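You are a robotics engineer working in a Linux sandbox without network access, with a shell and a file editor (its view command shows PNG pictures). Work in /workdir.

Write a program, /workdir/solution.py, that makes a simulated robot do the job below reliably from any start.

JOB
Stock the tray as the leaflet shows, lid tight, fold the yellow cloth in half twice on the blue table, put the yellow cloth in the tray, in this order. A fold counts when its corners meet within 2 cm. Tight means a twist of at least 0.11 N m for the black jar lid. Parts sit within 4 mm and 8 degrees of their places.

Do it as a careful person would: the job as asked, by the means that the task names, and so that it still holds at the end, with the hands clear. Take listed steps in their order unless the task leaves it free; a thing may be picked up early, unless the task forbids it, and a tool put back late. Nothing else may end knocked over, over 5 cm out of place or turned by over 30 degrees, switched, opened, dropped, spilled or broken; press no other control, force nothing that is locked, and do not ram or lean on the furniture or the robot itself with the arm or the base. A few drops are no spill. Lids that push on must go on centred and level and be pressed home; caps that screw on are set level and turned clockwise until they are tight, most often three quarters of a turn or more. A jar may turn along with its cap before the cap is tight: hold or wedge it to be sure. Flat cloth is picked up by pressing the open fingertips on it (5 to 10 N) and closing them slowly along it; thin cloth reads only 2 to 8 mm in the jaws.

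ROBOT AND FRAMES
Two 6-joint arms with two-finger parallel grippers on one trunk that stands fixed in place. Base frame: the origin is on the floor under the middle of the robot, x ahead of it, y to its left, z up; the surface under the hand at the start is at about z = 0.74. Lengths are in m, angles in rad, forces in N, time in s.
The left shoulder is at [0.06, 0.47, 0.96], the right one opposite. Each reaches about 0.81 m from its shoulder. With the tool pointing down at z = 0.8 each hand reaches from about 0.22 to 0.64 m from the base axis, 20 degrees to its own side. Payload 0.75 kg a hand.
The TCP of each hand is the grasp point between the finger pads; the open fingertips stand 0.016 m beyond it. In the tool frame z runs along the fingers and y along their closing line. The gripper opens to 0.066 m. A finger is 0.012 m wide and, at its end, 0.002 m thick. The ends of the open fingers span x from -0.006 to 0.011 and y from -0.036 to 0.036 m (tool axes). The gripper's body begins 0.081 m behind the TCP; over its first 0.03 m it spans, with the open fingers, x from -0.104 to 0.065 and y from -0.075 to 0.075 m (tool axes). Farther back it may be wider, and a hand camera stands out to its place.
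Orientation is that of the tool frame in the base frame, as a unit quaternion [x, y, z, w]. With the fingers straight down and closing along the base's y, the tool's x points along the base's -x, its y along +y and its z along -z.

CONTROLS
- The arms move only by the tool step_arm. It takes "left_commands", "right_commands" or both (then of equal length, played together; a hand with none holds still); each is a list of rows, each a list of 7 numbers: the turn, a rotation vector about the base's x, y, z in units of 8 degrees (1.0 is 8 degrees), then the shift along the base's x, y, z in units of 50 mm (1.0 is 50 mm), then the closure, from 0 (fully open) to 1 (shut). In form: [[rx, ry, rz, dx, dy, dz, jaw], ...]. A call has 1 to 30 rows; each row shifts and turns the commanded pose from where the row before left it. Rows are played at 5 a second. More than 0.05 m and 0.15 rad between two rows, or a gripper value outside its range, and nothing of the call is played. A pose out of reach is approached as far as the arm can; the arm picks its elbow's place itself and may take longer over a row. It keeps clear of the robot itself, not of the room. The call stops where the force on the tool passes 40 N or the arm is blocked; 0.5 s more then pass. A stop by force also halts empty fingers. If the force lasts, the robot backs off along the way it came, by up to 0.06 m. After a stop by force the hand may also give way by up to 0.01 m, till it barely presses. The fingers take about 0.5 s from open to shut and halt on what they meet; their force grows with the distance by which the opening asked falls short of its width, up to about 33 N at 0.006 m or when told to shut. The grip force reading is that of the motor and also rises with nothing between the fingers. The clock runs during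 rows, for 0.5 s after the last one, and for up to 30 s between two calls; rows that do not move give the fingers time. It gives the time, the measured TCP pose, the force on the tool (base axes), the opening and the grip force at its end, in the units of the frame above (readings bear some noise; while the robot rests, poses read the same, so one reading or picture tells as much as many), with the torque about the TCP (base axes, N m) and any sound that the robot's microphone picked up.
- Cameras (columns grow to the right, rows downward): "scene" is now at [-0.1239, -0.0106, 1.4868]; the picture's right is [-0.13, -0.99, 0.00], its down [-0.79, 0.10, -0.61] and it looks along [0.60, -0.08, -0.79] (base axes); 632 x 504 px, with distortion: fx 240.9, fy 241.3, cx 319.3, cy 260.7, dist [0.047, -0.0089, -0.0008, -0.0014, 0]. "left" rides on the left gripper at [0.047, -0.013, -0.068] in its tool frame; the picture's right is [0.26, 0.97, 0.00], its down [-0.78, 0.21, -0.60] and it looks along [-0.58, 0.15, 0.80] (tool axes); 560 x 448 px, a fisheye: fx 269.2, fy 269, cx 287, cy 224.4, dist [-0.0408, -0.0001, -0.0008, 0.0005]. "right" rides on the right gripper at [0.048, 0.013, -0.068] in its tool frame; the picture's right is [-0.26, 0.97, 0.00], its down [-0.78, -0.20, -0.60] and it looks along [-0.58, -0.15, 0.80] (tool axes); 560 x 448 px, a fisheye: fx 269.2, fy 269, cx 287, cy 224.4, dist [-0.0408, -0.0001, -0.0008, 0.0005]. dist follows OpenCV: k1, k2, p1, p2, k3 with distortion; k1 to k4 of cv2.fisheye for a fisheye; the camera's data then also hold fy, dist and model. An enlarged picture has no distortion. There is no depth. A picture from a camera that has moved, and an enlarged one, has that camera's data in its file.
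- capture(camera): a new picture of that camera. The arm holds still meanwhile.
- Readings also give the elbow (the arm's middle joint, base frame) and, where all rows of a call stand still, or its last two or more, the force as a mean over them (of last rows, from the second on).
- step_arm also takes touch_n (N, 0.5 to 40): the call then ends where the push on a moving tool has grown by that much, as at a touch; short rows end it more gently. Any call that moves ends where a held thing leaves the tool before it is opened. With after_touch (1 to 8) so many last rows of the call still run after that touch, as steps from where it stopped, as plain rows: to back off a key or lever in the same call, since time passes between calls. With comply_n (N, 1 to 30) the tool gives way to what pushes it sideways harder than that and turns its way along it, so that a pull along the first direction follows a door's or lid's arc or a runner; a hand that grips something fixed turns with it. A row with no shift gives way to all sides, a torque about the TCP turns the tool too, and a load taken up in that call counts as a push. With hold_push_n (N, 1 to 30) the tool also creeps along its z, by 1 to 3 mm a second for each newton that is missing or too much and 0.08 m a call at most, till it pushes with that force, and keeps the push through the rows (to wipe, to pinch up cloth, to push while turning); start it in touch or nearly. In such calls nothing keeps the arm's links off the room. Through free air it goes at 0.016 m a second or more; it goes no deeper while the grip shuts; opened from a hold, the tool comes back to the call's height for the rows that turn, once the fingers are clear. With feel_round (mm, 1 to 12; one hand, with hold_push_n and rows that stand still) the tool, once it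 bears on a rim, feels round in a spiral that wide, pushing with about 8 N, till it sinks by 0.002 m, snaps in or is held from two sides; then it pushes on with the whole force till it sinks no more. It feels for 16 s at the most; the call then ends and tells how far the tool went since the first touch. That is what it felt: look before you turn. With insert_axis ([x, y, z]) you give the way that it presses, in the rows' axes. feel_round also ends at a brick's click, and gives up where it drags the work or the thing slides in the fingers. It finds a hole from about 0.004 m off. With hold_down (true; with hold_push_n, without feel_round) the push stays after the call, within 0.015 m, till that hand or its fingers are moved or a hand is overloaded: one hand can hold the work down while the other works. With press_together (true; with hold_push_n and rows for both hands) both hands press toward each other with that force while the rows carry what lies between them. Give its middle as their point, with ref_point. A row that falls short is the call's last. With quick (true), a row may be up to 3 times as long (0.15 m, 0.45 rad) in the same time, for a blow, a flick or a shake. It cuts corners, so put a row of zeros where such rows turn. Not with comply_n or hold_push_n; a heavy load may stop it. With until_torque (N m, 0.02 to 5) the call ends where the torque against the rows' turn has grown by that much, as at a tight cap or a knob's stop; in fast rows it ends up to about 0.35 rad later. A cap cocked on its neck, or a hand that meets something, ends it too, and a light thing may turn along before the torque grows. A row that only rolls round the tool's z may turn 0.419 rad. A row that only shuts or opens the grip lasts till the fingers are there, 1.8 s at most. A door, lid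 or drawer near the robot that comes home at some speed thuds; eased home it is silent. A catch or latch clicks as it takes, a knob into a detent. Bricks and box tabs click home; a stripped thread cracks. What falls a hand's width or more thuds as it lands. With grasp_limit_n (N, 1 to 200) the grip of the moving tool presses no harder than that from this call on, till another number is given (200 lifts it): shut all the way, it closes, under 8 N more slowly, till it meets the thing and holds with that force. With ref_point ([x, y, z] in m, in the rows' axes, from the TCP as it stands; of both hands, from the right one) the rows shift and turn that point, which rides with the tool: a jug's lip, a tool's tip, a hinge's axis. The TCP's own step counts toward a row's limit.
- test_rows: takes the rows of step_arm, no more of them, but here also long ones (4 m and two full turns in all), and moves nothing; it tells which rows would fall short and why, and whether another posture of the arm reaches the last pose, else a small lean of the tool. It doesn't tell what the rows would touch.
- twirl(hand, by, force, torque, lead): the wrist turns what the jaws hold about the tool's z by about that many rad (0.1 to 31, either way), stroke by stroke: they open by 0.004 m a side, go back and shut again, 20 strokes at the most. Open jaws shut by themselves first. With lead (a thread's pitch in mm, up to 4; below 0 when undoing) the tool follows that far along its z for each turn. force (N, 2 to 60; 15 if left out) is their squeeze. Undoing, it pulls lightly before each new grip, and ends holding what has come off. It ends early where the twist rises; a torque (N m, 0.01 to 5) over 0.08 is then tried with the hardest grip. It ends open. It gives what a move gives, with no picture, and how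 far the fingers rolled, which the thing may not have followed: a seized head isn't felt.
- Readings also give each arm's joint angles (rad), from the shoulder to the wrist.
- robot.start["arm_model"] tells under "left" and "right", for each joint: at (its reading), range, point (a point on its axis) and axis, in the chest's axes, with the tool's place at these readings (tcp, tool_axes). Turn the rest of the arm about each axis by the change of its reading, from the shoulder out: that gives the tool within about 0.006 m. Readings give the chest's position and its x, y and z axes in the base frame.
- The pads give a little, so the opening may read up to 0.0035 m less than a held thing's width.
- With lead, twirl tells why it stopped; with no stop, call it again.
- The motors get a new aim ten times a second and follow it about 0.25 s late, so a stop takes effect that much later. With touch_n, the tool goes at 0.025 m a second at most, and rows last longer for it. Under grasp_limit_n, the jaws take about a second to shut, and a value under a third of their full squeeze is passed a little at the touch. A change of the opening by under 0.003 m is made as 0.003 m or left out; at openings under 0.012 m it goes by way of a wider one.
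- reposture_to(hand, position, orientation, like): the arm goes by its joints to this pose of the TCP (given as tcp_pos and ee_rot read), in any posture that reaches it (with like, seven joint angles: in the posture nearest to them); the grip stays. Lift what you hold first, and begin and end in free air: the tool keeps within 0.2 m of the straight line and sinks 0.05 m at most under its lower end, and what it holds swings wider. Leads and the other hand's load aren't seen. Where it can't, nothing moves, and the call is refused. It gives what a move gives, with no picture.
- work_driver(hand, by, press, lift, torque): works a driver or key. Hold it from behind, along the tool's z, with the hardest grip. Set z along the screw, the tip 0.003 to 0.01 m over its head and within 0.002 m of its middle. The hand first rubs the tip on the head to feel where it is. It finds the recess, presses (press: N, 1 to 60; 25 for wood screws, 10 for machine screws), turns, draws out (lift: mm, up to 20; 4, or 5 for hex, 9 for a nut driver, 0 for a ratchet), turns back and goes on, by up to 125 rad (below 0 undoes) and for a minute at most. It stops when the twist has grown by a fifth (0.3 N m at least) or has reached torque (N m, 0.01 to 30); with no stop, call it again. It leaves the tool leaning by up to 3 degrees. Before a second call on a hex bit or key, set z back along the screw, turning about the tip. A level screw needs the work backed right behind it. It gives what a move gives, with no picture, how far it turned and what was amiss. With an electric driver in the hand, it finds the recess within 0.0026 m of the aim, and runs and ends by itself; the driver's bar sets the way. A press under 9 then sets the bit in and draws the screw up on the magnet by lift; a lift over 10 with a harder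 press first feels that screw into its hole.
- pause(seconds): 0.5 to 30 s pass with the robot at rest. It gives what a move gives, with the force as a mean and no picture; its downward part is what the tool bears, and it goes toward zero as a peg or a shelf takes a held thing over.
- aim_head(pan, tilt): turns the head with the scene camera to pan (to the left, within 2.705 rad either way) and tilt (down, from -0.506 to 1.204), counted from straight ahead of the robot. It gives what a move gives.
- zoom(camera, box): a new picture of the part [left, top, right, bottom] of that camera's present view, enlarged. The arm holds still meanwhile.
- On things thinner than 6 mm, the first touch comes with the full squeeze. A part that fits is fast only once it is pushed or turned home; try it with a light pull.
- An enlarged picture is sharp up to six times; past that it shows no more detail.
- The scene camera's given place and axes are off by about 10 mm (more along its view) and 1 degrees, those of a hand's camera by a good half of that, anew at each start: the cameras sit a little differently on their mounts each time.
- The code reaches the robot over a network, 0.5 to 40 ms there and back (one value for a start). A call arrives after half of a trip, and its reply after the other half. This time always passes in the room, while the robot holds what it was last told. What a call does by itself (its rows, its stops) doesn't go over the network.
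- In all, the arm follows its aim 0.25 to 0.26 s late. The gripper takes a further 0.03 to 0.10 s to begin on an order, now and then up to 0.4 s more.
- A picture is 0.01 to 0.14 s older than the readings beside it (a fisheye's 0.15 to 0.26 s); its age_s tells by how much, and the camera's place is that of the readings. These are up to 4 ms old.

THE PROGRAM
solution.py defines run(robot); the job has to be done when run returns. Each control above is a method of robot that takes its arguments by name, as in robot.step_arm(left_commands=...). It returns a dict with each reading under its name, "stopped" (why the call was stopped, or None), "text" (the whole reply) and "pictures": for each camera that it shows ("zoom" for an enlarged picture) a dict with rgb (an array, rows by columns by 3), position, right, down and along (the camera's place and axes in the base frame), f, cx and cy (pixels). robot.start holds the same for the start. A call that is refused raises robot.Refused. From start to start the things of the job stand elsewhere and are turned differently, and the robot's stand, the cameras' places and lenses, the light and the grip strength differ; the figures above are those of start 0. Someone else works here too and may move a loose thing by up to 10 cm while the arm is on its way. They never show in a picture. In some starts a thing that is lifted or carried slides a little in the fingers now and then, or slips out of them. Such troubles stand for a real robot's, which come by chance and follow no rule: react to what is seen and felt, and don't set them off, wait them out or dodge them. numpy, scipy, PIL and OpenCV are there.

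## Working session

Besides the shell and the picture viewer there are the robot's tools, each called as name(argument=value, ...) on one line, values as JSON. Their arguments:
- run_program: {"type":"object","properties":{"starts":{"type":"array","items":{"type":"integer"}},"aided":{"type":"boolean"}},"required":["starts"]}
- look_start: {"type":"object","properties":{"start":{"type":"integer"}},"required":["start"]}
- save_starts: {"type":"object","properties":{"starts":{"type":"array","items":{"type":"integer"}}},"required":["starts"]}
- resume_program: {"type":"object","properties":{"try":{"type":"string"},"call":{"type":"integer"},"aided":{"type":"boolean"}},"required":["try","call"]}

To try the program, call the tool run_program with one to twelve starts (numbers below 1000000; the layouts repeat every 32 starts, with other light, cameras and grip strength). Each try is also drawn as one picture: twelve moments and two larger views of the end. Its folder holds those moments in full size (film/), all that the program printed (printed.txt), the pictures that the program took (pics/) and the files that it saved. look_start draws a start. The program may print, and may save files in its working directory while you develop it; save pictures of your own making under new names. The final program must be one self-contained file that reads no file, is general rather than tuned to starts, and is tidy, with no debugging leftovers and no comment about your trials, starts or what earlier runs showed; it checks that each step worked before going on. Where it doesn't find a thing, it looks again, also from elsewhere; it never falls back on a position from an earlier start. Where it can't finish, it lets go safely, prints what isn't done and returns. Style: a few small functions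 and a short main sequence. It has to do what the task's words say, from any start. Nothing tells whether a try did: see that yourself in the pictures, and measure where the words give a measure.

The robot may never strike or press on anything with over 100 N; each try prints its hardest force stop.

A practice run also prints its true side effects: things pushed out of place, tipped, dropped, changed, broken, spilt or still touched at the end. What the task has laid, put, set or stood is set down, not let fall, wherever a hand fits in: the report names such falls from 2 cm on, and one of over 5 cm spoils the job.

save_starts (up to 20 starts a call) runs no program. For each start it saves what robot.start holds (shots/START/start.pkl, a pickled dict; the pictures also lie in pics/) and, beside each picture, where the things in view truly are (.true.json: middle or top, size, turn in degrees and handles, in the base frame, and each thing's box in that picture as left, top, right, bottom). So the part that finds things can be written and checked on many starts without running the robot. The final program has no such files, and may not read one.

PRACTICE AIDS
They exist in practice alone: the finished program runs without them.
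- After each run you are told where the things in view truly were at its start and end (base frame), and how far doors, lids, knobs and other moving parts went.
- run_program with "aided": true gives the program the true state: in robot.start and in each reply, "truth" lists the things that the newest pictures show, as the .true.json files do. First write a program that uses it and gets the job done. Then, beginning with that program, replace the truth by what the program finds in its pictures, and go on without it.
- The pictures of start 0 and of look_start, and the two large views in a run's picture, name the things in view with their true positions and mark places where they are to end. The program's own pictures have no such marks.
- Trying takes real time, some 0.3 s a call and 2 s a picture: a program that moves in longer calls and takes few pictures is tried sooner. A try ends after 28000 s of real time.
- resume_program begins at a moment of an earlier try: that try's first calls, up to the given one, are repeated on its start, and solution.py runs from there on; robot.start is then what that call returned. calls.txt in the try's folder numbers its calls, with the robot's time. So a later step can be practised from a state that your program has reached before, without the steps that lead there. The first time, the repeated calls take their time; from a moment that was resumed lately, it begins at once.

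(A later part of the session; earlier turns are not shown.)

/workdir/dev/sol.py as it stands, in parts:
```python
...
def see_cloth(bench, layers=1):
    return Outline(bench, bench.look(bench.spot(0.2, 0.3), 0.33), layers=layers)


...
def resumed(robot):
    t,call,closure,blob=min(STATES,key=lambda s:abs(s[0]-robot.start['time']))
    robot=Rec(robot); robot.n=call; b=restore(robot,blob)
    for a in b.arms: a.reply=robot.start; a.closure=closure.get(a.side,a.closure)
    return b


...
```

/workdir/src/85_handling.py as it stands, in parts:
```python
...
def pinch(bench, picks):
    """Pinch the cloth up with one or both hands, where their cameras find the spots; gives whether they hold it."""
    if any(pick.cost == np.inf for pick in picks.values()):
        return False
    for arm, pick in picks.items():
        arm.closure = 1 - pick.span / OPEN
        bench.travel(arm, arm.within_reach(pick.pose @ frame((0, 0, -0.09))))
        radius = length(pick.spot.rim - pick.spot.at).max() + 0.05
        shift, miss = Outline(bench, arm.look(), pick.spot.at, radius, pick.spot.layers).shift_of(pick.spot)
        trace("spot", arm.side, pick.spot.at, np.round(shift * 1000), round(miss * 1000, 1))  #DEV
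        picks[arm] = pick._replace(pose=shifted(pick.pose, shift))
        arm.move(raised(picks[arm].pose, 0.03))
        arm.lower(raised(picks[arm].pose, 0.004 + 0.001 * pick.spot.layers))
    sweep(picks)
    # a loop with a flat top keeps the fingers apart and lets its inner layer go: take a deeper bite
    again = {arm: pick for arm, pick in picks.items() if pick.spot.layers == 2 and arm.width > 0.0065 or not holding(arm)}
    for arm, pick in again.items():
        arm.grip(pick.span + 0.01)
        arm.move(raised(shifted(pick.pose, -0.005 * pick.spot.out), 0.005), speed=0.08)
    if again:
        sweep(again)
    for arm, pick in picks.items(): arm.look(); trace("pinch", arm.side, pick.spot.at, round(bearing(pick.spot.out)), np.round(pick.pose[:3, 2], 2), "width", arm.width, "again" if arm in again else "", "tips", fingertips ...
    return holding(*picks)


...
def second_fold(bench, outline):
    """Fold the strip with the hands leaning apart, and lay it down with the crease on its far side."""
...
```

```bash
cd /workdir && cat src/60_bench.py dev/harness.py
```

```text
# ---------------------------------------------------------------- the bench: calibration and map

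LEAFLET_UP = np.array([0.55, 0, 1])  # the slope of the leaflet's face
TRUNK = (0.175, 0.835)  # x of the front and z of the top of the deck between the arms


def looking(wrist, target, heading):
    """Tool pose with the wrist at a given place and the hand camera turned to the target."""
    pose = tool(wrist, heading)
    for _ in range(3):
        have, want = pose[:3, :3] @ unit((-0.35, 0, 0.94)), unit(target - apply(pose, (0.047, 0, 0.132)))
        pose = nudged(pose, np.r_[0, 0, 0, np.cross(have, want)])
    return pose @ frame((0, 0, 0.2))


class Bench:
    """The robot at its table: both arms, the head camera and the tray, in one calibrated frame."""

    # wrist places and headings from which each hand camera looks at the tray to calibrate its arm
    SIGHTS = {"right": [((0.23, -0.40, 1.12), 10), ((0.23, -0.16, 1.04), 10), ((0.23, -0.16, 1.04), 90),
                        ((0.50, -0.18, 1.06), 90), ((0.50, -0.18, 1.11), -60), ((0.51, -0.40, 1.06), -30)],
              "left": [((0.30, 0.20, 1.14), 10), ((0.21, -0.05, 1.06), 10), ((0.21, -0.06, 1.02), -95),
                       ((0.39, 0.02, 1.06), -125), ((0.46, 0.10, 1.06), 10), ((0.48, 0.20, 1.06), -40)]}

    def __init__(self, robot):
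        self.robot = robot
        self.left, self.right = self.arms = Arm(robot, "left"), Arm(robot, "right")
        self.head, self.correction, self.tray = None, np.eye(4), None
        self.bounds, self.desk, self.leaflet, self.heap = None, None, None, np.zeros((0, 3))
        self.parts = make_parts()
        self.loose = list(self.parts)

    def park(self, *arms):
        """Take the hands up and aside, out of the head camera's way."""
        for arm in arms or self.arms:
            home = tool((0.3, 0.45 * arm.sign, 1.06))
            if length(gap(arm.pose, home)) > 0.05:
                arm.move(raised(arm.pose, max(TABLE + 0.17 - arm.pose[2, 3], 0)), home, speed=0.24)

    def look(self, centre=None, radius=0.1):
        """A head picture: the whole view, or enlarged to a ball of this radius."""
        if centre is None:
            self.head = self.robot.capture(camera="scene")["pictures"]["scene"]
            return View(self.head, self.correction)
        whole = View(self.head, self.correction)
        size = np.array(whole.rgb.shape[1::-1])
        depth = (centre - whole.eye) @ whole.pose[:3, 2]
        half = size * np.clip(self.head["f"] * radius / depth / size[1], 1 / 14, 0.49)
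        middle = np.clip(whole.project(centre), half, size - half)
        box = [int(round(v)) for v in np.r_[middle - half, middle + half]]
        return View(self.robot.zoom(camera="scene", box=box)["pictures"]["zoom"], self.correction)

    def find_tray(self):
        """Find the tray, and by it the true pose of the head camera over the table."""
        for pan, tilt in ((0.0, 0.88), (-0.35, 0.8), (0.35, 0.95)):
            self.robot.aim_head(pan=pan, tilt=tilt)
            self.tray = Tray(rough_tray(self.look()))
            view = self.look(self.tray.pose[:3, 3], 0.19)
            x, share = fit_shape([view], self.tray, lambda x: [view.pose @ inv(nudged(view.pose, x)) @ self.tray.pose],
                                 [0.03] * 6, reaches=(24, 12, 8, 5, 3, 2))
            trace("head", np.round(x * ([1e3] * 3 + [57] * 3), 1), share)  #DEV
            if share[0] > 0.5:
                self.correction = nudged(view.pose, x) @ inv(view.pose)
                return
        raise Trouble("the tray was not found")

    def track_tray(self):
        """Follow the tray if it has been moved; gives the picture of it."""
        for attempt in range(2):
            start = rough_tray(self.look()) if attempt else self.tray.pose
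            view = self.look(start[:3, 3], 0.19)
            x, share = fit_shape([view], self.tray, lambda x: [nudged(start, np.r_[x[:2], 0, 0, 0, x[2]])],
                                 [0.02, 0.02, 0.05], reaches=(12, 8, 5, 3, 2))
            move = nudged(start, np.r_[x[:2], 0, 0, 0, x[2]]) @ inv(self.tray.pose)
            trace("tray", share, np.round(x * 1000, 1))  #DEV
            if share[0] > 0.45:
                if length(apply(move, self.tray.hole("stick")) - self.tray.hole("stick")) > 0.002:
                    for thing in [self.tray] + [part for part in self.parts if part not in self.loose]:
                        thing.pose = move @ thing.pose
                break
        return view

    def calibrate(self):
        """Fit the arms' errors and the tray's place to hand pictures of the tray."""
        views, first = [], self.tray.pose
        for arm in self.arms:
            for wrist, heading in self.SIGHTS[arm.side]:
                arm.move(looking(wrist, apply(first, (0.03, 0, 0.02)), heading), speed=0.24)
                views.append((arm, arm.look()))
            self.park(arm)
        self.fit(views)

    def fit(self, views):
        first = self.tray.pose

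        def parts(x):
            return {self.left: x[:18], self.right: x[18:36]}, nudged(first, np.r_[x[36:38], 0, 0, 0, x[38]])

        def place(x):
            errors, tray = parts(x)
            return [inv(arm.camera_correction(view.q, errors[arm])) @ tray for arm, view in views]

        x, shares = fit_shape([view for _, view in views], self.tray, place, np.r_[ARM_SPREAD, ARM_SPREAD, 0.02, 0.02, 0.03],
                              reaches=(45, 30, 20, 12, 8, 5, 3, 2))
        errors, self.tray.pose = parts(x)
        self.left.error, self.right.error = errors[self.left], errors[self.right]
        self.correction = self.tray.pose @ inv(first) @ self.correction
        trace("calibrated", np.round(shares, 2), self.tray.pose[:3, 3], np.degrees(turn_of(self.tray.pose)))  #DEV
        for arm in self.arms: trace(arm.side, np.round(np.degrees(arm.error[:6]), 2), np.round(arm.error[6:] * 1000, 1))  #DEV
        if np.median(shares.reshape(2, -1), 1).min() < 0.55:
            raise Trouble("the hand cameras could not make out the tray")

    def map_table(self):
        """Find the blue table's bounds and the face of the leaflet that stands on it."""
        view, grid = self.look(), plane_grid((0.1, -0.8), (1.1, 0.8), 0.005, TABLE)
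        pixels = view.project(grid)
        blue = (sample(view.likeness("table"), pixels) > 0.3) & view.contains(pixels)
        blue = grid[largest(blue) > 0]
        self.bounds = ConvexHull(blue[:, :2]).equations
        along = frame(turn=np.radians(wrapped(4 * cv2.minAreaRect(np.float32(blue[:, :2]))[2]) / 4) * UP)
        self.desk = along @ frame((np.percentile(apply(inv(along), blue)[:, 0], 0.5), 0, TABLE))
        trace("desk", self.desk[:3, 3], np.degrees(turn_of(self.desk)[2]))  #DEV
        view = self.look(apply(self.tray.pose, (0.2, 0.2, 0.05)), 0.25)
        places = plane_grid(*apply(self.tray.pose, [(0.1, 0, 0), (0.3, 0.5, 0)])[:, :2], 0.005, TABLE).reshape(-1, 3)
        white, along = view.likeness("white"), np.linspace(0.01, 0.1, 8)[:, None]
        face = np.r_[along * (0, -2, 0) + 0.006 * LEAFLET_UP, along * LEAFLET_UP + (0, -0.006, 0)]
        beside = np.r_[along * (0, -2, 0) - (0.008, 0, 0), along * LEAFLET_UP + (0, 0.008, 0)]
        best = (-np.inf, None)
        for turn in (frame(turn=np.radians(yaw) * UP) for yaw in range(-12, 13, 2)):
            on, off = (sample(white, view.project(places[:, None] + apply(turn, p))).mean(1) for p in (face, beside))
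            best = max(best, ((on - off).max(), shifted(turn, places[(on - off).argmax()])), key=lambda b: b[0])
        trace("leaflet", best[0], best[1][:3, 3], np.degrees(turn_of(best[1])[2]))  #DEV
        self.leaflet = apply(best[1], [(0, -y, 0) + z * LEAFLET_UP for y in np.linspace(0, 0.42, 29)
                                       for z in np.linspace(0, 0.265, 20)])

    def on_table(self, points, margin=0.0):
        return (np.asarray(points)[..., :2] @ self.bounds[:, :2].T + self.bounds[:, 2]).max(-1) < -margin

    def spot(self, x, y, z=0.0):
        """The place x behind the table's near edge, y to the left of the tray and z over the table."""
        return apply(self.desk, (x, y + apply(inv(self.desk), self.tray.surface(0.02))[:, 1].max(), z))

    def table_places(self, step, margin=0.0):
        """Places on the table that the tray and the leaflet leave free."""
        places = plane_grid((0.15, -0.6), (0.85, 0.7), step, TABLE).reshape(-1, 3)
        places = places[self.on_table(places, margin) & ~self.tray.covers(places, margin)]
        return places[cKDTree(self.leaflet[:, :2]).query(places[:, :2])[0] > 0.012 + margin]

    def overlook(self):
        """Pictures of the table and the tray, the head's first, each with the places to search in it."""
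        self.park()
        tray_view = self.track_tray()
        on_table, on_tray = self.table_places(0.004, 0.004), self.tray.surface(0.004)
        yield self.look(apply(self.tray.pose, (0.05, 0.33, 0.02)), 0.36), on_table
        yield tray_view, on_tray[on_tray[:, 2] < TABLE + 0.01]
        yield tray_view, on_tray[on_tray[:, 2] > TABLE + 0.01]
        for arm, y in ((self.left, 0.4), (self.right, 0.15), (self.left, 0.2)):
            target = apply(self.tray.pose, (0, y, 0))
            self.travel(arm, looking(target + 0.38 * UP + 0.12 * unit(arm.shoulder - target), target,
                                     bearing(target - arm.shoulder)))
            view = arm.look()
            self.park(arm)
            yield view, on_table

    def survey(self, wanted):
        """Map the cloth and the loose parts anew, looking from elsewhere too until the wanted part is found."""
        for i, (view, places) in enumerate(self.overlook()):
            if i == 0:
                grid = plane_grid((0.15, -0.6), (0.85, 0.7), 0.01, TABLE + 0.01)
                cloth = (sample(view.likeness("cloth"), view.project(grid)) > 0.3) & self.on_table(grid)
                depth = cv2.distanceTransform(largest(cloth & ~self.tray.covers(grid, 0.03)), cv2.DIST_L2, 3)
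                self.heap = (grid + np.minimum(0.012 * depth, 0.055)[..., None] * UP)[depth > 0]
            for part in self.loose if i == 0 else [wanted]:
                pose = part.search(view, places)
                part.pose = part.pose if pose is None and part is not wanted else pose
            if wanted.pose is not None:
                return
        raise Trouble(f"the {wanted.name} was not found")

    def obstacles(self, but=None):
        parts = [apply(part.pose, part.surface()[0]) for part in self.parts if part is not but and part.pose is not None]
        return np.concatenate([self.tray.surface(), self.leaflet, self.heap, *parts])

    def travel(self, arm, goal, load=None):
        """Go to the goal over whatever is in the way. `load` is a carried part and its pose in the tool."""
        things = self.obstacles(load and load[0])
        tree = cKDTree(things)
        carried = apply(load[1], load[0].surface(0.01)[0]) if load else np.zeros((1, 3))
        start, level = arm.pose, max(arm.pose[2, 3], goal[2, 3])
        for lift in np.arange(0, 0.25, 0.02):
            ends = [arm.within_reach(raised(pose, level + lift - pose[2, 3])) for pose in (start, goal)]
            way = arm.swing(*ends)
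            if all(clearance(pose, arm.width, things) > 0.015 and tree.query(apply(pose, carried))[0].min() > 0.018
                   and pose[2, 3] > level - 0.02 for pose in way):
                break
        return arm.move(*way, goal, speed=0.24)


def clearance(pose, width, things):
    """How far the hand is from these points, and its body from the table and the robot's trunk."""
    x, _, z = apply(pose, BODY).T
    body = min(z.min() - TABLE, np.maximum(x - TRUNK[0], z - TRUNK[1]).min()) - 0.008
    return min(hand_distance(apply(inv(pose), things), width).min(), body)


import pickle, time, os, sys, traceback
np.set_printoptions(precision=4, suppress=True, linewidth=200)
REC = None
def trace(*a):
    if REC: REC.log(*a)
    elif os.environ.get('TRACE'): print(*a)
def keep(name, thing):
    if REC: pickle.dump(thing, open(f'{REC.n:04d}_{name}.pkl', 'wb'))
def draw(name, image):
    if REC: cv2.imwrite(f'{REC.n:04d}_{name}.png', np.uint8(np.clip(image, 0, 255))[..., ::-1])
def truth(name):
    return REC.truth.get(name)
class Rec:
    def __init__(s, robot):
        global REC
        REC = s; s.truth = {}
        s._r = robot; s.Refused = robot.Refused; s.start = robot.start; s.n = 0; s.t0 = time.time()
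        s.f = open('log.pkl', 'wb'); s.txt = open('log.txt', 'w'); s._dump('start', {}, robot.start); s.last = robot.start
    def _dump(s, name, kw, r):
        q = {k: v for k, v in r.items() if k != 'pictures'}
        q['pictures'] = {k: {a: b for a, b in v.items() if a != 'rgb'} for k, v in r.get('pictures', {}).items()}
        for k, v in r.get('pictures', {}).items(): cv2.imwrite(f'p{s.n:04d}_{k}.png', np.asarray(v['rgb'])[..., ::-1], [cv2.IMWRITE_PNG_COMPRESSION, 1])
        for t in r.get('truth', None) or []: s.truth[t['name']] = t
        pickle.dump((s.n, name, kw, q), s.f); s.f.flush()
    def log(s, *a):
        print(f'[{s.n} t={s.last.get("time", 0):.0f}]', *a, file=s.txt, flush=True)
    def __getattr__(s, name):
        fn = getattr(s._r, name)
        def call(**kw):
            r = fn(**kw); s.n += 1; s._dump(name, kw, r)
            if 'time' in r: s.last = r
            return r
        return call

def checkpoint(b, name):
    import copy
    robot = b.robot; b.robot = None
    for a in b.arms: a.robot = None; a.reply = {k: v for k, v in a.reply.items() if k != 'pictures'}
    head = b.head; b.head = dict(head, rgb=np.zeros(np.shape(head['rgb']), np.uint8))
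    import zlib
    plain = lambda o: dict(o.__dict__)
    state = dict(plain(b), arms=None, left=plain(b.left), right=plain(b.right), tray=b.tray.pose, parts=[p.pose for p in b.parts], loose=[p.name for p in b.loose], truth=REC.truth)
    open(f'{REC.n:04d}_{name}.state', 'wb').write(zlib.compress(pickle.dumps(state)))
    b.robot = robot; b.head = head
    for a in b.arms: a.robot = robot
def restore(robot, blob):
    import zlib, base64
    state = pickle.loads(zlib.decompress(base64.b64decode(blob) if isinstance(blob, str) else blob))
    b = Bench.__new__(Bench); b.__dict__.update(state); b.robot = robot
    if REC: REC.truth = {**state['truth'], **REC.truth}
    for side in ('left', 'right'):
        a = Arm.__new__(Arm); a.__dict__.update(state[side]); a.robot = robot; setattr(b, side, a)
    b.arms = (b.left, b.right); b.tray = Tray(state['tray']); b.parts = make_parts()
    for p, pose in zip(b.parts, state['parts']): p.pose = pose
    b.loose = [p for p in b.parts if p.name in state['loose']]
    return b
def report(*names):
    for n in names or ('white tester jar','black jar lid','tester spray','orange roll-on','massage stick','wooden tray'):
        t=truth(n)
        if t: trace('truth',{k:v for k,v in t.items() if k not in('box','size','foot_top_z')})
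def cloth_truth(arm=None):
    t=truth('yellow cloth')
    if not t: return None
    return np.array(t['own_corners']).round(3).tolist(), t['lies_open']
def gaps():
    c=np.array(truth('yellow cloth')['own_corners']); return [round(1000*length(c[i]-c[j])) for i,j in ((0,1),(1,2),(2,3),(3,0),(0,2),(1,3))]
def snap(b,name,outline=None):
    if not REC: return
    if outline and name=='spread': v=outline.view
    elif name=='end': v=b.look(apply(b.tray.pose,(-0.03,0,0)),0.13)
    elif name in('fold1','fold2'): v=b.look(outline.centre,0.16 if name=='fold1' else 0.11)
    else: v=b.look(b.spot(0.18,0.1 if name!='hang' else -0.1,0.08 if name in('hang','lay') else 0),0.3 if name=='lay' else 0.22)
    t=truth('yellow cloth')
    if name=='spread' and b.robot.last['time']>VARIANT.get('limit',380): raise Trouble('practice time is up')
    trace('snap',name,cloth_truth(),gaps(),[(a.side,fingertips(a).round(3),a.width) for a in b.arms if holding(a)])
    img=np.uint8(v.rgb).copy(); px=lambda p:tuple(int(round(u)) for u in v.project(p))
    if outline and name=='spread':
        for p in outline.points[::4]: cv2.circle(img,px(p),0,(255,0,255),-1)
        for tip in outline.tips():
            cv2.circle(img,px(tip.at),4,(255,0,0) if tip.doubt<1.5 else (0,0,0),1); cv2.putText(img,f'{tip.doubt:.1f}',px(tip.at-unit(tip.sides.sum(0))*0.015),0,0.5,(255,255,255),1,cv2.LINE_AA)
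    for k,c in enumerate(t['own_corners'] if t else []):
        cv2.circle(img,px(c),2,(0,255,0),-1); cv2.putText(img,f'{k}',px(np.add(c,(-0.015,0.0,0))),0,0.55,(0,255,0),1,cv2.LINE_AA)
    cv2.putText(img,f'{REC.n} {name} {t["lies_open"]} {[g for g in gaps() if g<100] if name not in ("spread","lay") else ""}',(3,20),0,0.7,(255,255,255),2,cv2.LINE_AA)
    draw('snap',img)
def clear_table(b):
    b.survey(b.parts[0]); b.heap=b.heap
    for part in sorted([p for p in b.parts if p.pose is not None],key=lambda p:-p.height*(p.pose[2,2]>0.5)):
        things=b.obstacles(part)
        c,arm,hand=min(((effort(a,h,opening(part),things)+abs(l)/15,a,h) for a in b.arms for l,h in holds(part,part.pose)[::2]),key=lambda c:c[0])
        if c==np.inf: continue
        other=b.left if arm is b.right else b.right; b.park(other)
        arm.closure=1-opening(part,0.025)/OPEN
        b.travel(arm,arm.within_reach(raised(hand,0.07))); arm.move(raised(hand,0.02),hand); arm.grip(0,3)
        arm.move(arm.within_reach(raised(hand,0.12)),tool((b.desk[0,3]-0.045,0.15*arm.sign,0.87),bearing(-hand[:3,0])),speed=0.24); arm.grip(OPEN,2)
        part.pose=None
    b.loose=[]; b.heap=np.zeros((0,3))
def resumed(robot):
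    t,call,closure,blob=min(STATES,key=lambda s:abs(s[0]-robot.start['time']))
    robot=Rec(robot); robot.n=call; b=restore(robot,blob)
    for a in b.arms: a.reply=robot.start; a.closure=closure.get(a.side,a.closure)
    return b
```

```bash
cd /workdir && sed -n '/^def best_chord/,$p' dev/old85d.txt; echo ------; sed -n '/def bulge/,$p' dev/old80d.txt
```

```text
def best_chord(bench, outline, anchor):
    """The picks by which the cloth is likeliest to hang open, with none for the left hand if it keeps its anchor.

    Gives them with the doubts that the left and the right one are at corners, or None if no pair will do."""
    left, right = bench.arms
    tips, weight, best = list(outline.tips()), np.clip(3 * (1 - outline.share), 0.3, 1.5), (11, None)
    lefts = [({left: best_pinching(bench, left, outline.spots(tip))}, tip) for tip in tips] + [({}, anchor)] * bool(anchor)
    for tip in tips:
        pick = best_pinching(bench, right, outline.spots(tip))
        for picks, other in lefts:
            chord = other.at - tip.at
            far, doubts = length(chord), min(tip.doubt, 3) + min(other.doubt, 3)
            if far > 0.35 and other is anchor and outline.share < 0.7:  # opposite corners would fold it in two
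                side = best_pinching(bench, right, outline.beside(tip, 0.09))
                best = min(best, (side.cost / 4 + doubts + 2, ({right: side}, other.doubt, 3)), key=lambda b: b[0])
            if 0.18 < far < 0.35 and chord @ bench.desk[:3, 1] > -0.05:
                cost = pick.cost / 4 + sum(p.cost / 4 + 1.5 for p in picks.values()) + weight * doubts
                cost += abs(far - 0.305) / 0.04 + outline.bulge(tip.at, other.at) / 0.01 + 4 * (far < 0.29 and outline.share > 0.6)
                best = min(best, (cost, ({**picks, right: pick}, other.doubt, tip.doubt)), key=lambda b: b[0])
    trace("chord", round(best[0], 1), best[1] and [p.spot.at for p in best[1][0].values()], best[1] and best[1][1:])  #DEV
    return best[1]


def free_edge(bench, outline):
    """The picks at the two ends of the cloth's near edge, if that lies flat, whole and within reach."""
    end = outline.end(-bench.desk[:3, 0], 0.06)
    trace("step", round(outline.share, 2), "end", round(end.width, 3), round(end.flaw, 3), round(bearing(end.pose[:3, 0])))  #DEV
    if outline.share > 0.6 and abs(end.width - SIDE) < 0.02 and end.flaw < 0.02:
        picks = {arm: best_pinching(bench, arm, [outline.on_end(end, arm.sign, INSET)]) for arm in bench.arms}
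        return picks if all(pick.cost < np.inf for pick in picks.values()) else None


def spread(bench):
    """Open the cloth out until one of its edges lies free towards the robot; gives the picks at its two ends."""
    left, right, doubt, lays = *bench.arms, 3, 0
    for _ in range(16):
        bench.park(*[arm for arm in bench.arms if not holding(arm)])
        outline, anchor = see_cloth(bench), Tip(level(fingertips(left)), None, doubt) if holding(left) else None
        snap(bench, "spread", outline)  #DEV
        edge = free_edge(bench, outline)
        chord = best_chord(bench, outline, anchor) if not edge and lays < 4 else None
        if anchor and (not chord or left in chord[0]):
            release(left)
        if edge:
            return edge
        if not chord:
            bench.park()
            doubt, lays = shake_out(bench, anchor and anchor.at), 0
        elif pinch(bench, chord[0]):
            span = min(length(fingertips(left) - fingertips(right)), 0.34)
            margin, drop = (0.05, 0.29) if chord[2] < 2 or outline.share > 0.7 else (0.1, 0.26)
            lay_out(bench, span, aside(bench, -0.11, margin), drop)
            set_down(bench)
            doubt, lays = chord[1] + 0.5, lays + 1
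        else:
            release(*chord[0])
            lays += 0.5
    raise Trouble("the cloth could not be spread out")


# ---------------------------------------------------------------- folding the cloth

def fold(bench, picks, layers, insets, y, leans=(0, 0)):
    """Take an end by its corners, lay the cloth out from the near edge, and bring that end back onto the other."""
    if not pinch(bench, picks, layers):
        raise Trouble("the cloth could not be picked up")
    span = min(length(fingertips(bench.left) - fingertips(bench.right)) + 0.004, SIDE / layers - sum(insets))
    grips = lay_out(bench, span, aside(bench, y, 0.035 + insets[1]), SIDE - BITES[layers], leans)
    end = see_cloth(bench, layers).end(-bench.desk[:3, 0])
    held = (fingertips(bench.left) + fingertips(bench.right)) / 2
    behind = -apply(inv(end.pose), held)[0]
    trace("trailing", layers, round(end.width, 3), round(end.flaw, 3), round(bearing(end.pose[:3, 0])), round(behind, 3))  #DEV
    if abs(end.width - SIDE / layers) > 0.02 or end.flaw > 0.022 or behind < 0.18:
        raise Trouble("the cloth did not lie flat")
    goal = end.pose @ frame((CREASE - BITES[layers], (insets[0] - insets[1]) / 2, 0), np.pi * UP)
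    way = [frame(level(held + part * (goal[:3, 3] - held), z), turn_of(goal))
           for part, z in ((0.35, 0.115), (0.78, 0.065), (1, 0.004 + 0.004 * layers))]
    carry({arm: shifted(grip, (arm.bite - BITES[layers], 0, 0)) for arm, grip in grips.items()}, way, 0.1)
    snap(bench, "held")  #DEV
    release(*grips)


def first_fold(bench):
    fold(bench, spread(bench), 1, (INSET, INSET), -0.05)


def second_fold(bench):
    bench.park()
    outline = see_cloth(bench, 2)
    snap(bench, "fold1", outline)  #DEV
    end, things = outline.end(-bench.desk[:3, 1]), bench.obstacles()
    trace("end", round(end.width, 3), round(end.flaw, 3), round(bearing(end.pose[:3, 0])), round(outline.share, 3))  #DEV
    insets, ways = (VARIANT["inset"], 0.009), {}
    for leans in ((36, -10), (39, -6), (40, -1)):  # side by side, the near hand has to lean away from the far one
        ways[leans] = {arm: pinching(bench, arm, outline.on_end(end, arm.sign, inset), 2, bearing(end.pose[:3, 0]) + 90, lean, things)
                       for arm, inset, lean in zip(bench.arms, insets, leans)}
    leans = min(ways, key=lambda leans: sum(pick.cost for pick in ways[leans].values()))
    trace("costs", leans, [[round(p.cost, 1) for p in picks.values()] for picks in ways.values()])  #DEV
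    fold(bench, ways[leans], 2, insets, -0.11, leans)


def stow(bench):
    """Draw the folded cloth by its outer spine round and over the tray's wall, so that its layers stay flat."""
    arm = bench.right
    bench.park()
    outline = see_cloth(bench, 4)
    snap(bench, "fold2", outline)  #DEV
    end = outline.end(bench.desk[:3, 0])
    trace("end", round(end.width, 3), round(end.flaw, 3), round(bearing(end.pose[:3, 0])), round(outline.share, 3))  #DEV
    spot = outline.on_end(end, 1, end.width / 2)
    if not pinch(bench, {arm: pinching(bench, arm, spot, 4, bearing(spot.out) + 90, 12, bench.obstacles())}, 4):
        raise Trouble("the folded cloth could not be picked up")
    well, height = bench.tray.pose @ frame((*Tray.WELL, 0)), VARIANT["height"]
    middle = inv(well) @ end.pose @ frame((-SIDE / 4, 0, 0))
    (x, y, _), yaw = middle[:3, 3], turn_of(middle)[2]
    way = [frame((x - x * np.sin(a), y + x - x * np.cos(a), height), (yaw * (1 - a / 1.57) - a) * UP) for a in np.linspace(0, 1.57, 6)]
    way += [frame((0, y, z), -1.57 * UP) for y, z in ((0.03, height), (-0.005, 0.02))]
    grip = tool((SIDE / 4 - arm.bite, 0, 0), 90, 12)
    carry({arm: grip}, [well @ pose for pose in way[:6]], 0.08)
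    snap(bench, "hang")  #DEV
    carry({arm: grip}, [well @ pose for pose in way[6:]], 0.08)
    snap(bench, "hang")  #DEV
    release(arm)


------
    def bulge(self, start, end):
        """How far the rim keeps from the straight line between two of its places."""
        return cKDTree(self.points).query(np.linspace(start, end, 12)[2:-2])[0].max()

    def shift_of(self, spot):
        """How far the rim round a spot has to be shifted to lie on this outline, and how well it then does."""
        shifts = plane_grid((-0.03, -0.03), (0.03, 0.03), 0.001, 0).reshape(-1, 3)
        misses = np.minimum(cKDTree(self.points).query(spot.rim + shifts[:, None])[0], 0.006).mean(1)
        best = (misses + 0.04 * length(shifts)).argmin()
        return shifts[best], misses[best]

    def end(self, out, depth=0.1):
        """The best fit of a square end that faces about this way."""
        fits = []
        for turn in np.radians(bearing(out) + np.arange(-40, 40.1, 0.5)):
            x, y, _ = apply(frame(turn=-turn * UP), self.points).T
            x, y = x[x > x.max() - depth], y[x > x.max() - depth]
            front, left, right = (np.median(v[v > v.max() - 0.015]) for v in (x, y, -y))
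            misses = np.abs([x - front, y - left, y + right]).min(0)
            pose = frame(turn=turn * UP) @ frame((front, (left - right) / 2, self.centre[2]))
            fits.append((np.minimum(misses, 0.008).mean(), pose, left + right))
        _, pose, width = min(fits, key=lambda fit: fit[0])
        edge = apply(pose, np.linspace(-0.5, 0.5, 30)[:, None] * (0, width, 0))
        return End(pose, width, cKDTree(self.points).query(edge)[0].max())


def see_cloth(bench, layers=1):
    return Outline(bench, bench.look(bench.spot(0.2, 0.3), 0.33), height=THICK * layers)
```

```bash
cd /workdir && grep -v "\] move\|\] press" runs/025_start22/log.txt | awk -F'[][ ]' '$2>=176' | cut -c1-330; ls runs/025_start22/ | grep -v "^p0[01]" | tr '\n' ' '
```

```text
[178 t=260] snap spread ([[0.694, 0.167, 0.757], [0.395, 0.208, 0.753], [0.35, -0.102, 0.741], [0.663, -0.129, 0.748]], 0.97) [302, 313, 314, 298, 437, 431] []
[178 t=260] step 0.97 [0.313 0.304 0.322 0.314] [2.1 1.  0.2 0.3]
[178 t=260] fold 1 (array([0.5539, 0.195 , 0.742 ]), array([ 0.51 , -0.117,  0.742])) -8 [np.float64(3.7), np.float64(2.3)]
[181 t=266] spot left [0.5483 0.1554 0.742 ] [-1. -2.  0.] 1.5
[189 t=276] spot right [ 0.5142 -0.0873  0.742 ] [ 1. -1.  0.] 1.4
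[195 t=289] sweep left 0.0077 moved [ 1.8 -1.3 -0.1] off [ 1.6 -0.5  0.6] [ 2.7 -2.4 10. ]
[195 t=289] sweep right 0.0068 moved [ 1.3  2.9 -0. ] off [1.1 1.6 0.2] [4.  2.8 9.4]
[198 t=291] pinch left [0.5483 0.1554 0.742 ] 0 [ 0.  0. -1.] width 0.0077  tips [0.548  0.1532 0.7419] truth ([[0.681, 0.17, 0.756], [0.412, 0.203, 0.753], [0.373, -0.107, 0.741], [0.643, -0.134, 0.748]], 0.87)
[200 t=292] pinch right [ 0.5142 -0.0873  0.742 ] 0 [ 0.02  0.17 -0.98] width 0.0022  tips [ 0.5149 -0.0797  0.7424] truth ([[0.681, 0.17, 0.756], [0.412, 0.203, 0.753], [0.373, -0.107, 0.741], [0.643, -0.134, 0.748]], 0.87)
[201 t=292] snap gathered ([[0.681, 0.17, 0.756], [0.412, 0.203, 0.753], [0.373, -0.107, 0.741], [0.643, -0.134, 0.748]], 0.87) [271, 313, 271, 306, 415, 409] [('left', array([0.548, 0.153, 0.742]), 0.0077), ('right', array([ 0.515, -0.08 ,  0.742]), 0.0022)]
[203 t=298] snap hang ([[0.625, -0.1, 0.791], [0.621, -0.042, 0.773], [0.322, -0.046, 0.764], [0.325, -0.082, 0.768]], 0.09) [61, 299, 36, 301, 309, 299] [('left', array([ 0.593, -0.059,  0.908]), 0.0022), ('right', array([ 0.353, -0.062,  0.905]), 0.0022)]
[209 t=312] snap fold1 ([[0.631, -0.006, 0.766], [0.63, -0.009, 0.741], [0.318, -0.008, 0.744], [0.327, -0.02, 0.749]], 0.49) [25, 312, 16, 305, 314, 303] []
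[209 t=312] end 0.489 [0.32  0.145 0.325 0.152] [[0.324, 0.134], [0.644, 0.141], [0.655, -0.004], [0.33, -0.018]]
[209 t=312] fold 2 (array([0.4839, 0.139 , 0.744 ]), array([ 0.4927, -0.015 ,  0.744 ])) 3 [np.float64(4.7), np.float64(6.6)]
[212 t=319] spot left [0.4848 0.124  0.744 ] [-1. -2.  0.] 1.0
[219 t=329] spot right [0.4916 0.004  0.744 ] [-1. -1.  0.] 2.0
[225 t=337] sweep left 0.0096 moved [ 1.5 -2.7  0.2] off [ 2.6 -1.3 -0.4] [-2.7  2.3  2.2]
[225 t=337] sweep right 0.0096 moved [2.1 4.  0. ] off [ 0.9  2.6 -0.5] [-7.5 -5.8  2.2]
[230 t=345] sweep left 0.0034 moved [ 1.  -0.8  0. ] off [ 0.   0.3 -0.6] [-0.2  0.9 10.1]
[233 t=347] pinch left [0.4848 0.124  0.744 ] 0 [ 0.01 -0.26 -0.97] width 0.0034 again tips [0.4822 0.118  0.7441] truth ([[0.614, 0.017, 0.766], [0.618, 0.015, 0.741], [0.342, 0.024, 0.743], [0.349, 0.013, 0.75]], 0.38)
[235 t=347] pinch right [0.4916 0.004  0.744 ] 0 [-0.03  0.45 -0.89] width 0.0031  tips [0.4926 0.0133 0.7536] truth ([[0.614, 0.017, 0.766], [0.618, 0.015, 0.741], [0.342, 0.024, 0.743], [0.349, 0.013, 0.75]], 0.38)
[236 t=347] snap gathered ([[0.614, 0.017, 0.766], [0.618, 0.015, 0.741], [0.342, 0.024, 0.743], [0.349, 0.013, 0.75]], 0.38) [25, 276, 15, 266, 273, 269] [('left', array([0.482, 0.118, 0.744]), 0.0034), ('right', array([0.493, 0.013, 0.754]), 0.0031)]
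[238 t=352] snap hang ([[0.324, -0.098, 0.795], [0.292, -0.093, 0.783], [0.279, -0.055, 0.764], [0.274, -0.067, 0.772]], 0.07) [35, 44, 15, 63, 70, 33] [('left', array([0.301, 0.027, 0.909]), 0.0034), ('right', array([ 0.305, -0.084,  0.913]), 0.0031)]
[244 t=365] snap fold2 ([[0.371, -0.104, 0.741], [0.361, -0.085, 0.76], [0.332, -0.057, 0.745], [0.338, -0.066, 0.753]], 0.28) [29, 43, 13, 52, 61, 31] []
[244 t=365] end 0.277 [0.157 0.153 0.186 0.141] [[0.379, 0.078], [0.532, 0.041], [0.509, -0.11], [0.331, -0.055]]
[247 t=371] spot right [ 0.5183 -0.0339  0.748 ] [-1.  6.  0.] 1.1
[253 t=378] sweep right 0.0034 moved [-10.2   1.7  -1.7] off [-1.1 -1.9  0.3] [13.6  6.4 10. ]
[256 t=380] pinch right [ 0.5183 -0.0339  0.748 ] -9 [-0.06  0.48 -0.87] width 0.0031  tips [ 0.4776 -0.0183  0.7458] truth ([[0.357, -0.098, 0.741], [0.348, -0.078, 0.759], [0.319, -0.049, 0.745], [0.329, -0.06, 0.753]], 0.26)
[261 t=397] snap end ([[0.362, -0.198, 0.747], [0.375, -0.19, 0.763], [0.399, -0.17, 0.766], [0.39, -0.182, 0.763]], 0.28) [22, 31, 15, 36, 50, 17] []
0074_clear.state 0075_snap.png 0093_snap.png 0112_snap.png 0145_snap.png 0175_snap.png 0178_snap.png 0201_snap.png 0203_snap.png 0209_fold1.state 0209_snap.png 0236_snap.png 0238_snap.png 0244_fold2.state 0244_snap.png 0261_snap.png calls.txt film film.png log.pkl log.txt p0200_right.png p0201_zoom.png p0203_zoom.png p0208_zoom.png p0209_zoom.png p0212_left.png p0219_right.png p0233_left.png p0235_right.png p0236_zoom.png p0238_zoom.png p0243_zoom.png p0244_zoom.png p0247_right.png p0256_right.png p0261_zoom.png pics printed.txt solution.py 
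```

```bash
cd /workdir && cat > dev/mont.py <<'E'
import sys, cv2, numpy as np
cols, scale = int(sys.argv[1]), float(sys.argv[2])
ims=[cv2.resize(cv2.imread(f),(int(632*scale),int(504*scale)),interpolation=cv2.INTER_AREA) for f in sys.argv[3:]]
ims+=[np.zeros_like(ims[0])]*(-len(ims)%cols)
cv2.imwrite('/tmp/m.png',np.vstack([np.hstack(ims[i:i+cols]) for i in range(0,len(ims),cols)]))
E
cd runs/025_start22 && python3 ../../dev/mont.py 3 0.85 0209_snap.png p0233_left.png p0235_right.png 0236_snap.png 0238_snap.png 0244_snap.png
```

```text
(no output)
```

View /tmp/m.png

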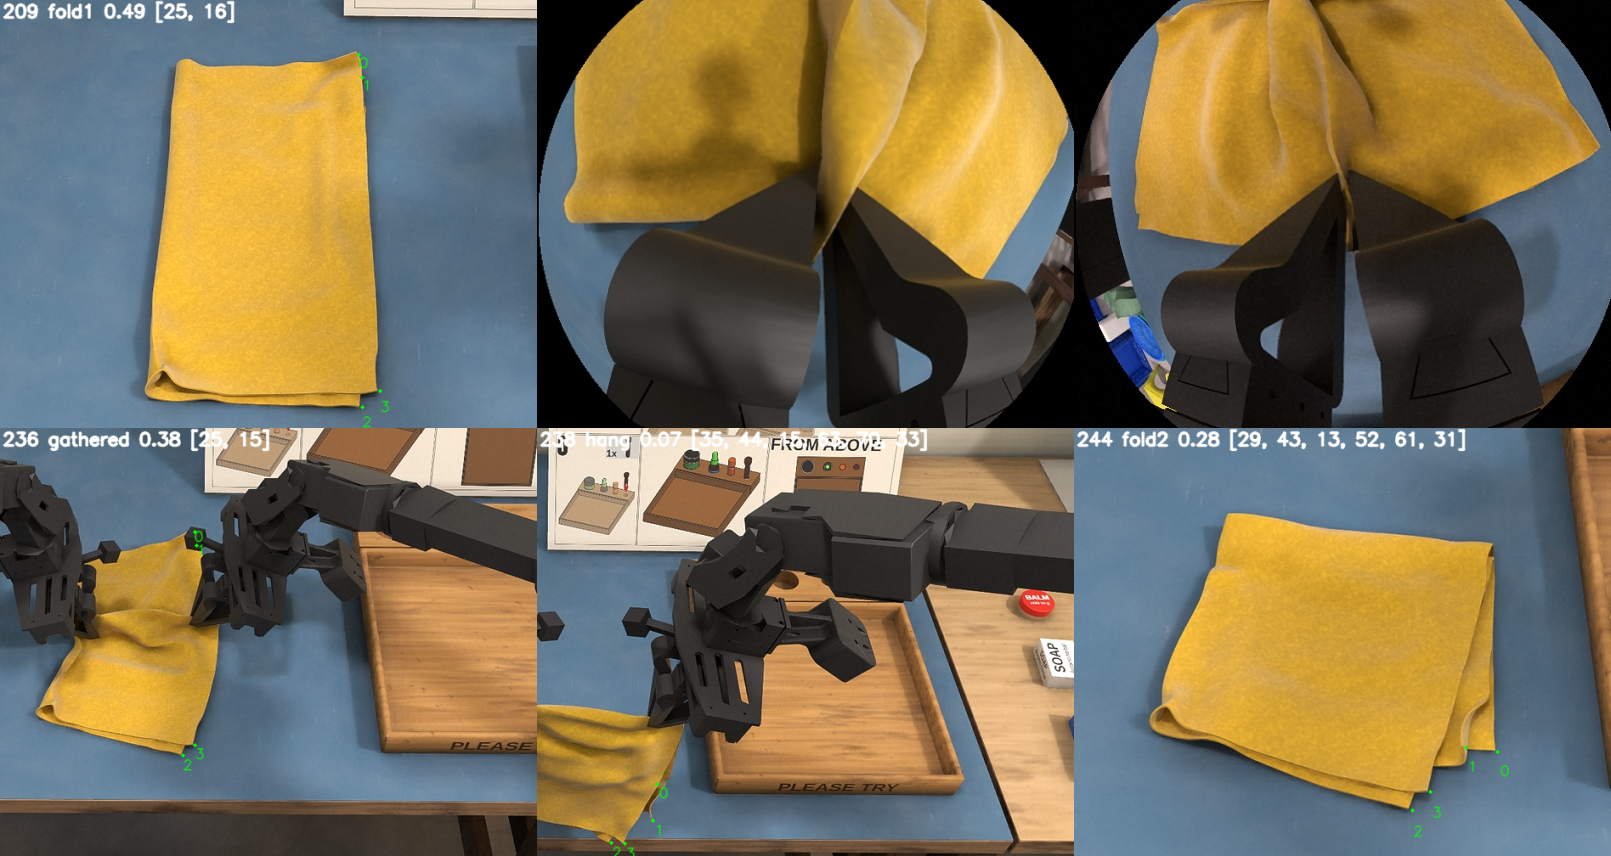

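```bash
cd /workdir && sed -i 's/again = {arm: pick for arm, pick in picks.items() if pick.spot.layers == 2 and arm.width > 0.0065 or not holding(arm)}/again = {arm: pick for arm, pick in picks.items() if not holding(arm)}/' src/85_handling.py && cat > exp/fold2.py <<'E'
VARIANT={'limit':4000}
def run(robot):
    b=resumed(robot)
    o=see_cloth(b,2); o=second_fold(b,o)
E
python3 build.py exp/fold2.py runs/025_start22:209
```

```text
Traceback (most recent call last):
  File "/workdir/build.py", line 12, in <module>
    st=[f for f in sorted(glob.glob(f'/workdir/runs/{folder}/*.state')) if int(f.split('/')[-1][:4])<=call][-1]
       ~~~~~~~~~~~~~~~~~~~~~~~~~~~~~~~~~~~~~~~~~~~~~~~~~~~~~~~~~~~~~~~~~~~~~~~~~~~~~~~~~~~~~~~~~~~~~~~~~~~~^^^^
IndexError: list index out of range
```

resume_program(try="025_start22", call=209, aided=true)

```text
start 22: the program crashed; ended at 312 s after 0 calls; force stops 0; side effects: trial jar on the floor; trial lid on the floor; trial stick on the floor; trial spray on the floor; trial roller broken; picture: runs/026_start22/film.png
truly, at the start (base frame, m): white tester jar middle [0.499, 0.01, 0.766], turned -136.0 degrees; tester spray middle [0.444, 0.144, 0.779], turned 176.0 degrees; orange roll-on middle [0.545, 0.153, 0.775], turned -170.0 degrees; massage stick middle [0.435, -0.09, 0.749], turned -56.0 degrees; black jar lid middle [0.576, -0.104, 0.747], turned -17.0 degrees; yellow cloth middle [0.602, 0.344, 0.757], its own corners [[0.551, 0.283, 0.741], [0.54, 0.451, 0.746], [0.644, 0.32, 0.76], [0.657, 0.205, 0.741]], 30% lying open; blue table top [0.596, 0.018, 0.74], turned 90.0 degrees; tray top [0.466, -0.282, 0.746], turned -90.0 degrees
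truly, at the end (base frame, m): white tester jar middle [0.236, 0.213, 0.022], turned -174.0 degrees; tester spray middle [0.301, 0.006, 0.015], turned 89.0 degrees; orange roll-on middle [-8.395, 3.447, -59.966], turned -168.0 degrees; massage stick middle [0.148, -0.332, 0.01], turned 101.0 degrees; black jar lid middle [0.209, -0.212, 0.007], turned -68.0 degrees; yellow cloth middle [0.479, 0.059, 0.743], its own corners [[0.631, -0.006, 0.766], [0.63, -0.009, 0.741], [0.318, -0.008, 0.744], [0.327, -0.02, 0.749]], 49% lying open; blue table top [0.596, 0.018, 0.74], turned 90.0 degrees; tray top [0.466, -0.282, 0.746], turned -90.0 degrees; spray carton middle [0.396, -0.56, 0.756], turned -6.0 degrees; soap middle [0.511, -0.56, 0.75], turned -6.0 degrees; wooden tray middle [0.5, -0.282, 0.755], turned -90.0 degrees; gift box right front ear middle [0.375, -0.726, 0.741], turned to -0.0 degrees (shut 90.0, open 0.0); red coupling middle [0.566, 0.572, 0.748], turned 90.0 degrees; gift box inner wall middle [0.496, -0.673, 0.741], turned to -0.0 degrees (shut 90.0, open 0.0); blue coupling middle [0.511, 0.672, 0.748], turned 90.0 degrees; balm tin middle [0.601, -0.565, 0.749], turned -90.0 degrees
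truly, parts that move: gift box right front ear turns from 90 (shut) to 0 (open) degrees: -0 at the start, -0 to -0 on the way, -0 at the end; gift box inner wall turns from 90 (shut) to 0 (open) degrees: -0 at the start, -0 to -0 on the way, -0 at the end; gift box wall top turns from 90 (shut) to 0 (open) degrees: -0 at the start, -0 to -0 on the way, -0 at the end; gift box front wall turns from 90 (shut) to 0 (open) degrees: -0 at the start, -0 to -0 on the way, -0 at the end
Traceback (most recent call last):
  File "solution.py", line 1637, in run
    robot=Rec(robot); b=Bench(robot)
                        ~~~~~^^^^^^^
  File "solution.py", line 726, in __init__
    self.left, self.right = self.arms = Arm(robot, "left"), Arm(robot, "right")
                                        ~~~^^^^^^^^^^^^^^^
  File "solution.py", line 275, in __init__
    self.camera = inv(self.read_pose(robot.start)) @ stated_pose(robot.start["pictures"][side])
                                                                 ~~~~~~~~~~~~~~~~~~~~~~~^^^^^^
KeyError: 'left'
```

```bash
cd /workdir && python3 build.py exp/fold2.py 025_start22:209
```

```text
(no output)
```

resume_program(try="025_start22", call=209, aided=true)

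```text
start 22: the program ran to its end; ended at 359 s after 32 calls; force stops 0; side effects: trial jar on the floor; trial lid on the floor; trial stick on the floor; trial spray on the floor; trial roller broken; picture: runs/027_start22/film.png
truly, at the start (base frame, m): white tester jar middle [0.499, 0.01, 0.766], turned -136.0 degrees; tester spray middle [0.444, 0.144, 0.779], turned 176.0 degrees; orange roll-on middle [0.545, 0.153, 0.775], turned -170.0 degrees; massage stick middle [0.435, -0.09, 0.749], turned -56.0 degrees; black jar lid middle [0.576, -0.104, 0.747], turned -17.0 degrees; yellow cloth middle [0.602, 0.344, 0.757], its own corners [[0.551, 0.283, 0.741], [0.54, 0.451, 0.746], [0.644, 0.32, 0.76], [0.657, 0.205, 0.741]], 30% lying open; blue table top [0.596, 0.018, 0.74], turned 90.0 degrees; tray top [0.466, -0.282, 0.746], turned -90.0 degrees
truly, at the end (base frame, m): white tester jar middle [0.236, 0.213, 0.022], turned -174.0 degrees; tester spray middle [0.301, 0.006, 0.015], turned 89.0 degrees; orange roll-on middle [-8.395, 3.447, -59.966], turned -168.0 degrees; massage stick middle [0.148, -0.332, 0.01], turned 101.0 degrees; black jar lid middle [0.209, -0.212, 0.007], turned -68.0 degrees; yellow cloth middle [0.42, -0.021, 0.747], its own corners [[0.382, -0.099, 0.741], [0.356, -0.088, 0.756], [0.321, -0.076, 0.745], [0.33, -0.09, 0.754]], 28% lying open; blue table top [0.596, 0.018, 0.74], turned 90.0 degrees; tray top [0.466, -0.282, 0.746], turned -90.0 degrees; spray carton middle [0.396, -0.56, 0.756], turned -6.0 degrees; soap middle [0.511, -0.56, 0.75], turned -6.0 degrees; wooden tray middle [0.5, -0.282, 0.755], turned -90.0 degrees; gift box right front ear middle [0.375, -0.726, 0.741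], turned to -0.0 degrees (shut 90.0, open 0.0); red coupling middle [0.566, 0.572, 0.748], turned 90.0 degrees; gift box inner wall middle [0.496, -0.673, 0.741], turned to -0.0 degrees (shut 90.0, open 0.0); blue coupling middle [0.511, 0.672, 0.748], turned 90.0 degrees
truly, parts that move: gift box right front ear turns from 90 (shut) to 0 (open) degrees: -0 at the start, -0 to -0 on the way, -0 at the end; gift box inner wall turns from 90 (shut) to 0 (open) degrees: -0 at the start, -0 to -0 on the way, -0 at the end; gift box wall top turns from 90 (shut) to 0 (open) degrees: -0 at the start, -0 to -0 on the way, -0 at the end
```

```bash
cd /workdir && grep -v "\] move\|\] press" runs/027_start22/log.txt | cut -c1-260; cd runs/027_start22 && python3 ../../dev/mont.py 3 0.7 *_snap.png
```

```text
[210 t=312] fold 2 (array([0.4839, 0.139 , 0.744 ]), array([ 0.4927, -0.015 ,  0.744 ])) 3 [np.float64(4.7), np.float64(6.6)]
[213 t=320] spot left [0.4848 0.124  0.744 ] [-1. -3.  0.] 1.1
[221 t=330] spot right [0.4916 0.004  0.744 ] [-1. -1.  0.] 2.0
[227 t=339] sweep left 0.0059 moved [ 0.8 -1.9  0. ] off [ 3.8 -2.8 -0.4] [-4.9  3.2 11. ]
[227 t=339] sweep right 0.0077 moved [2.3 4.4 0.1] off [-0.2  0.4 -0.6] [ 0.5 -0.2  8.5]
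[230 t=341] pinch left [0.4848 0.124  0.744 ] 0 [ 0.01 -0.26 -0.97] width 0.0028  tips [0.4861 0.1127 0.7434] truth ([[0.616, -0.002, 0.767], [0.619, -0.004, 0.741], [0.338, -0.008, 0.743], [0.348, -0.017, 0.75]], 0.44)
[232 t=342] pinch right [0.4916 0.004  0.744 ] 0 [-0.03  0.45 -0.89] width 0.0077  tips [0.4901 0.0108 0.7441] truth ([[0.616, -0.002, 0.767], [0.619, -0.004, 0.741], [0.338, -0.008, 0.743], [0.348, -0.017, 0.75]], 0.44)
[233 t=342] snap gathered ([[0.616, -0.002, 0.767], [0.619, -0.004, 0.741], [0.338, -0.008, 0.743], [0.348, -0.017, 0.75]], 0.44) [26, 281, 15, 269, 279, 271] [('left', array([0.486, 0.113, 0.743]), 0.0028), ('right', array([0.49 , 0.011, 0.744]), 0.0077)]
[235 t=346] snap hang ([[0.313, -0.095, 0.781], [0.282, -0.085, 0.772], [0.265, -0.065, 0.749], [0.261, -0.08, 0.761]], 0.08) [34, 35, 20, 58, 65, 24] [('left', array([0.296, 0.027, 0.908]), 0.0025), ('right', array([ 0.3  , -0.088,  0.907]), 0.0056)]
[241 t=359] snap fold2 ([[0.382, -0.099, 0.741], [0.356, -0.088, 0.756], [0.321, -0.076, 0.745], [0.33, -0.09, 0.754]], 0.28) [32, 39, 19, 54, 65, 26] []
[241 t=359] end 0.285 [0.173 0.153 0.185 0.143] [[0.341, 0.068], [0.513, 0.048], [0.501, -0.105], [0.319, -0.073]]
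```

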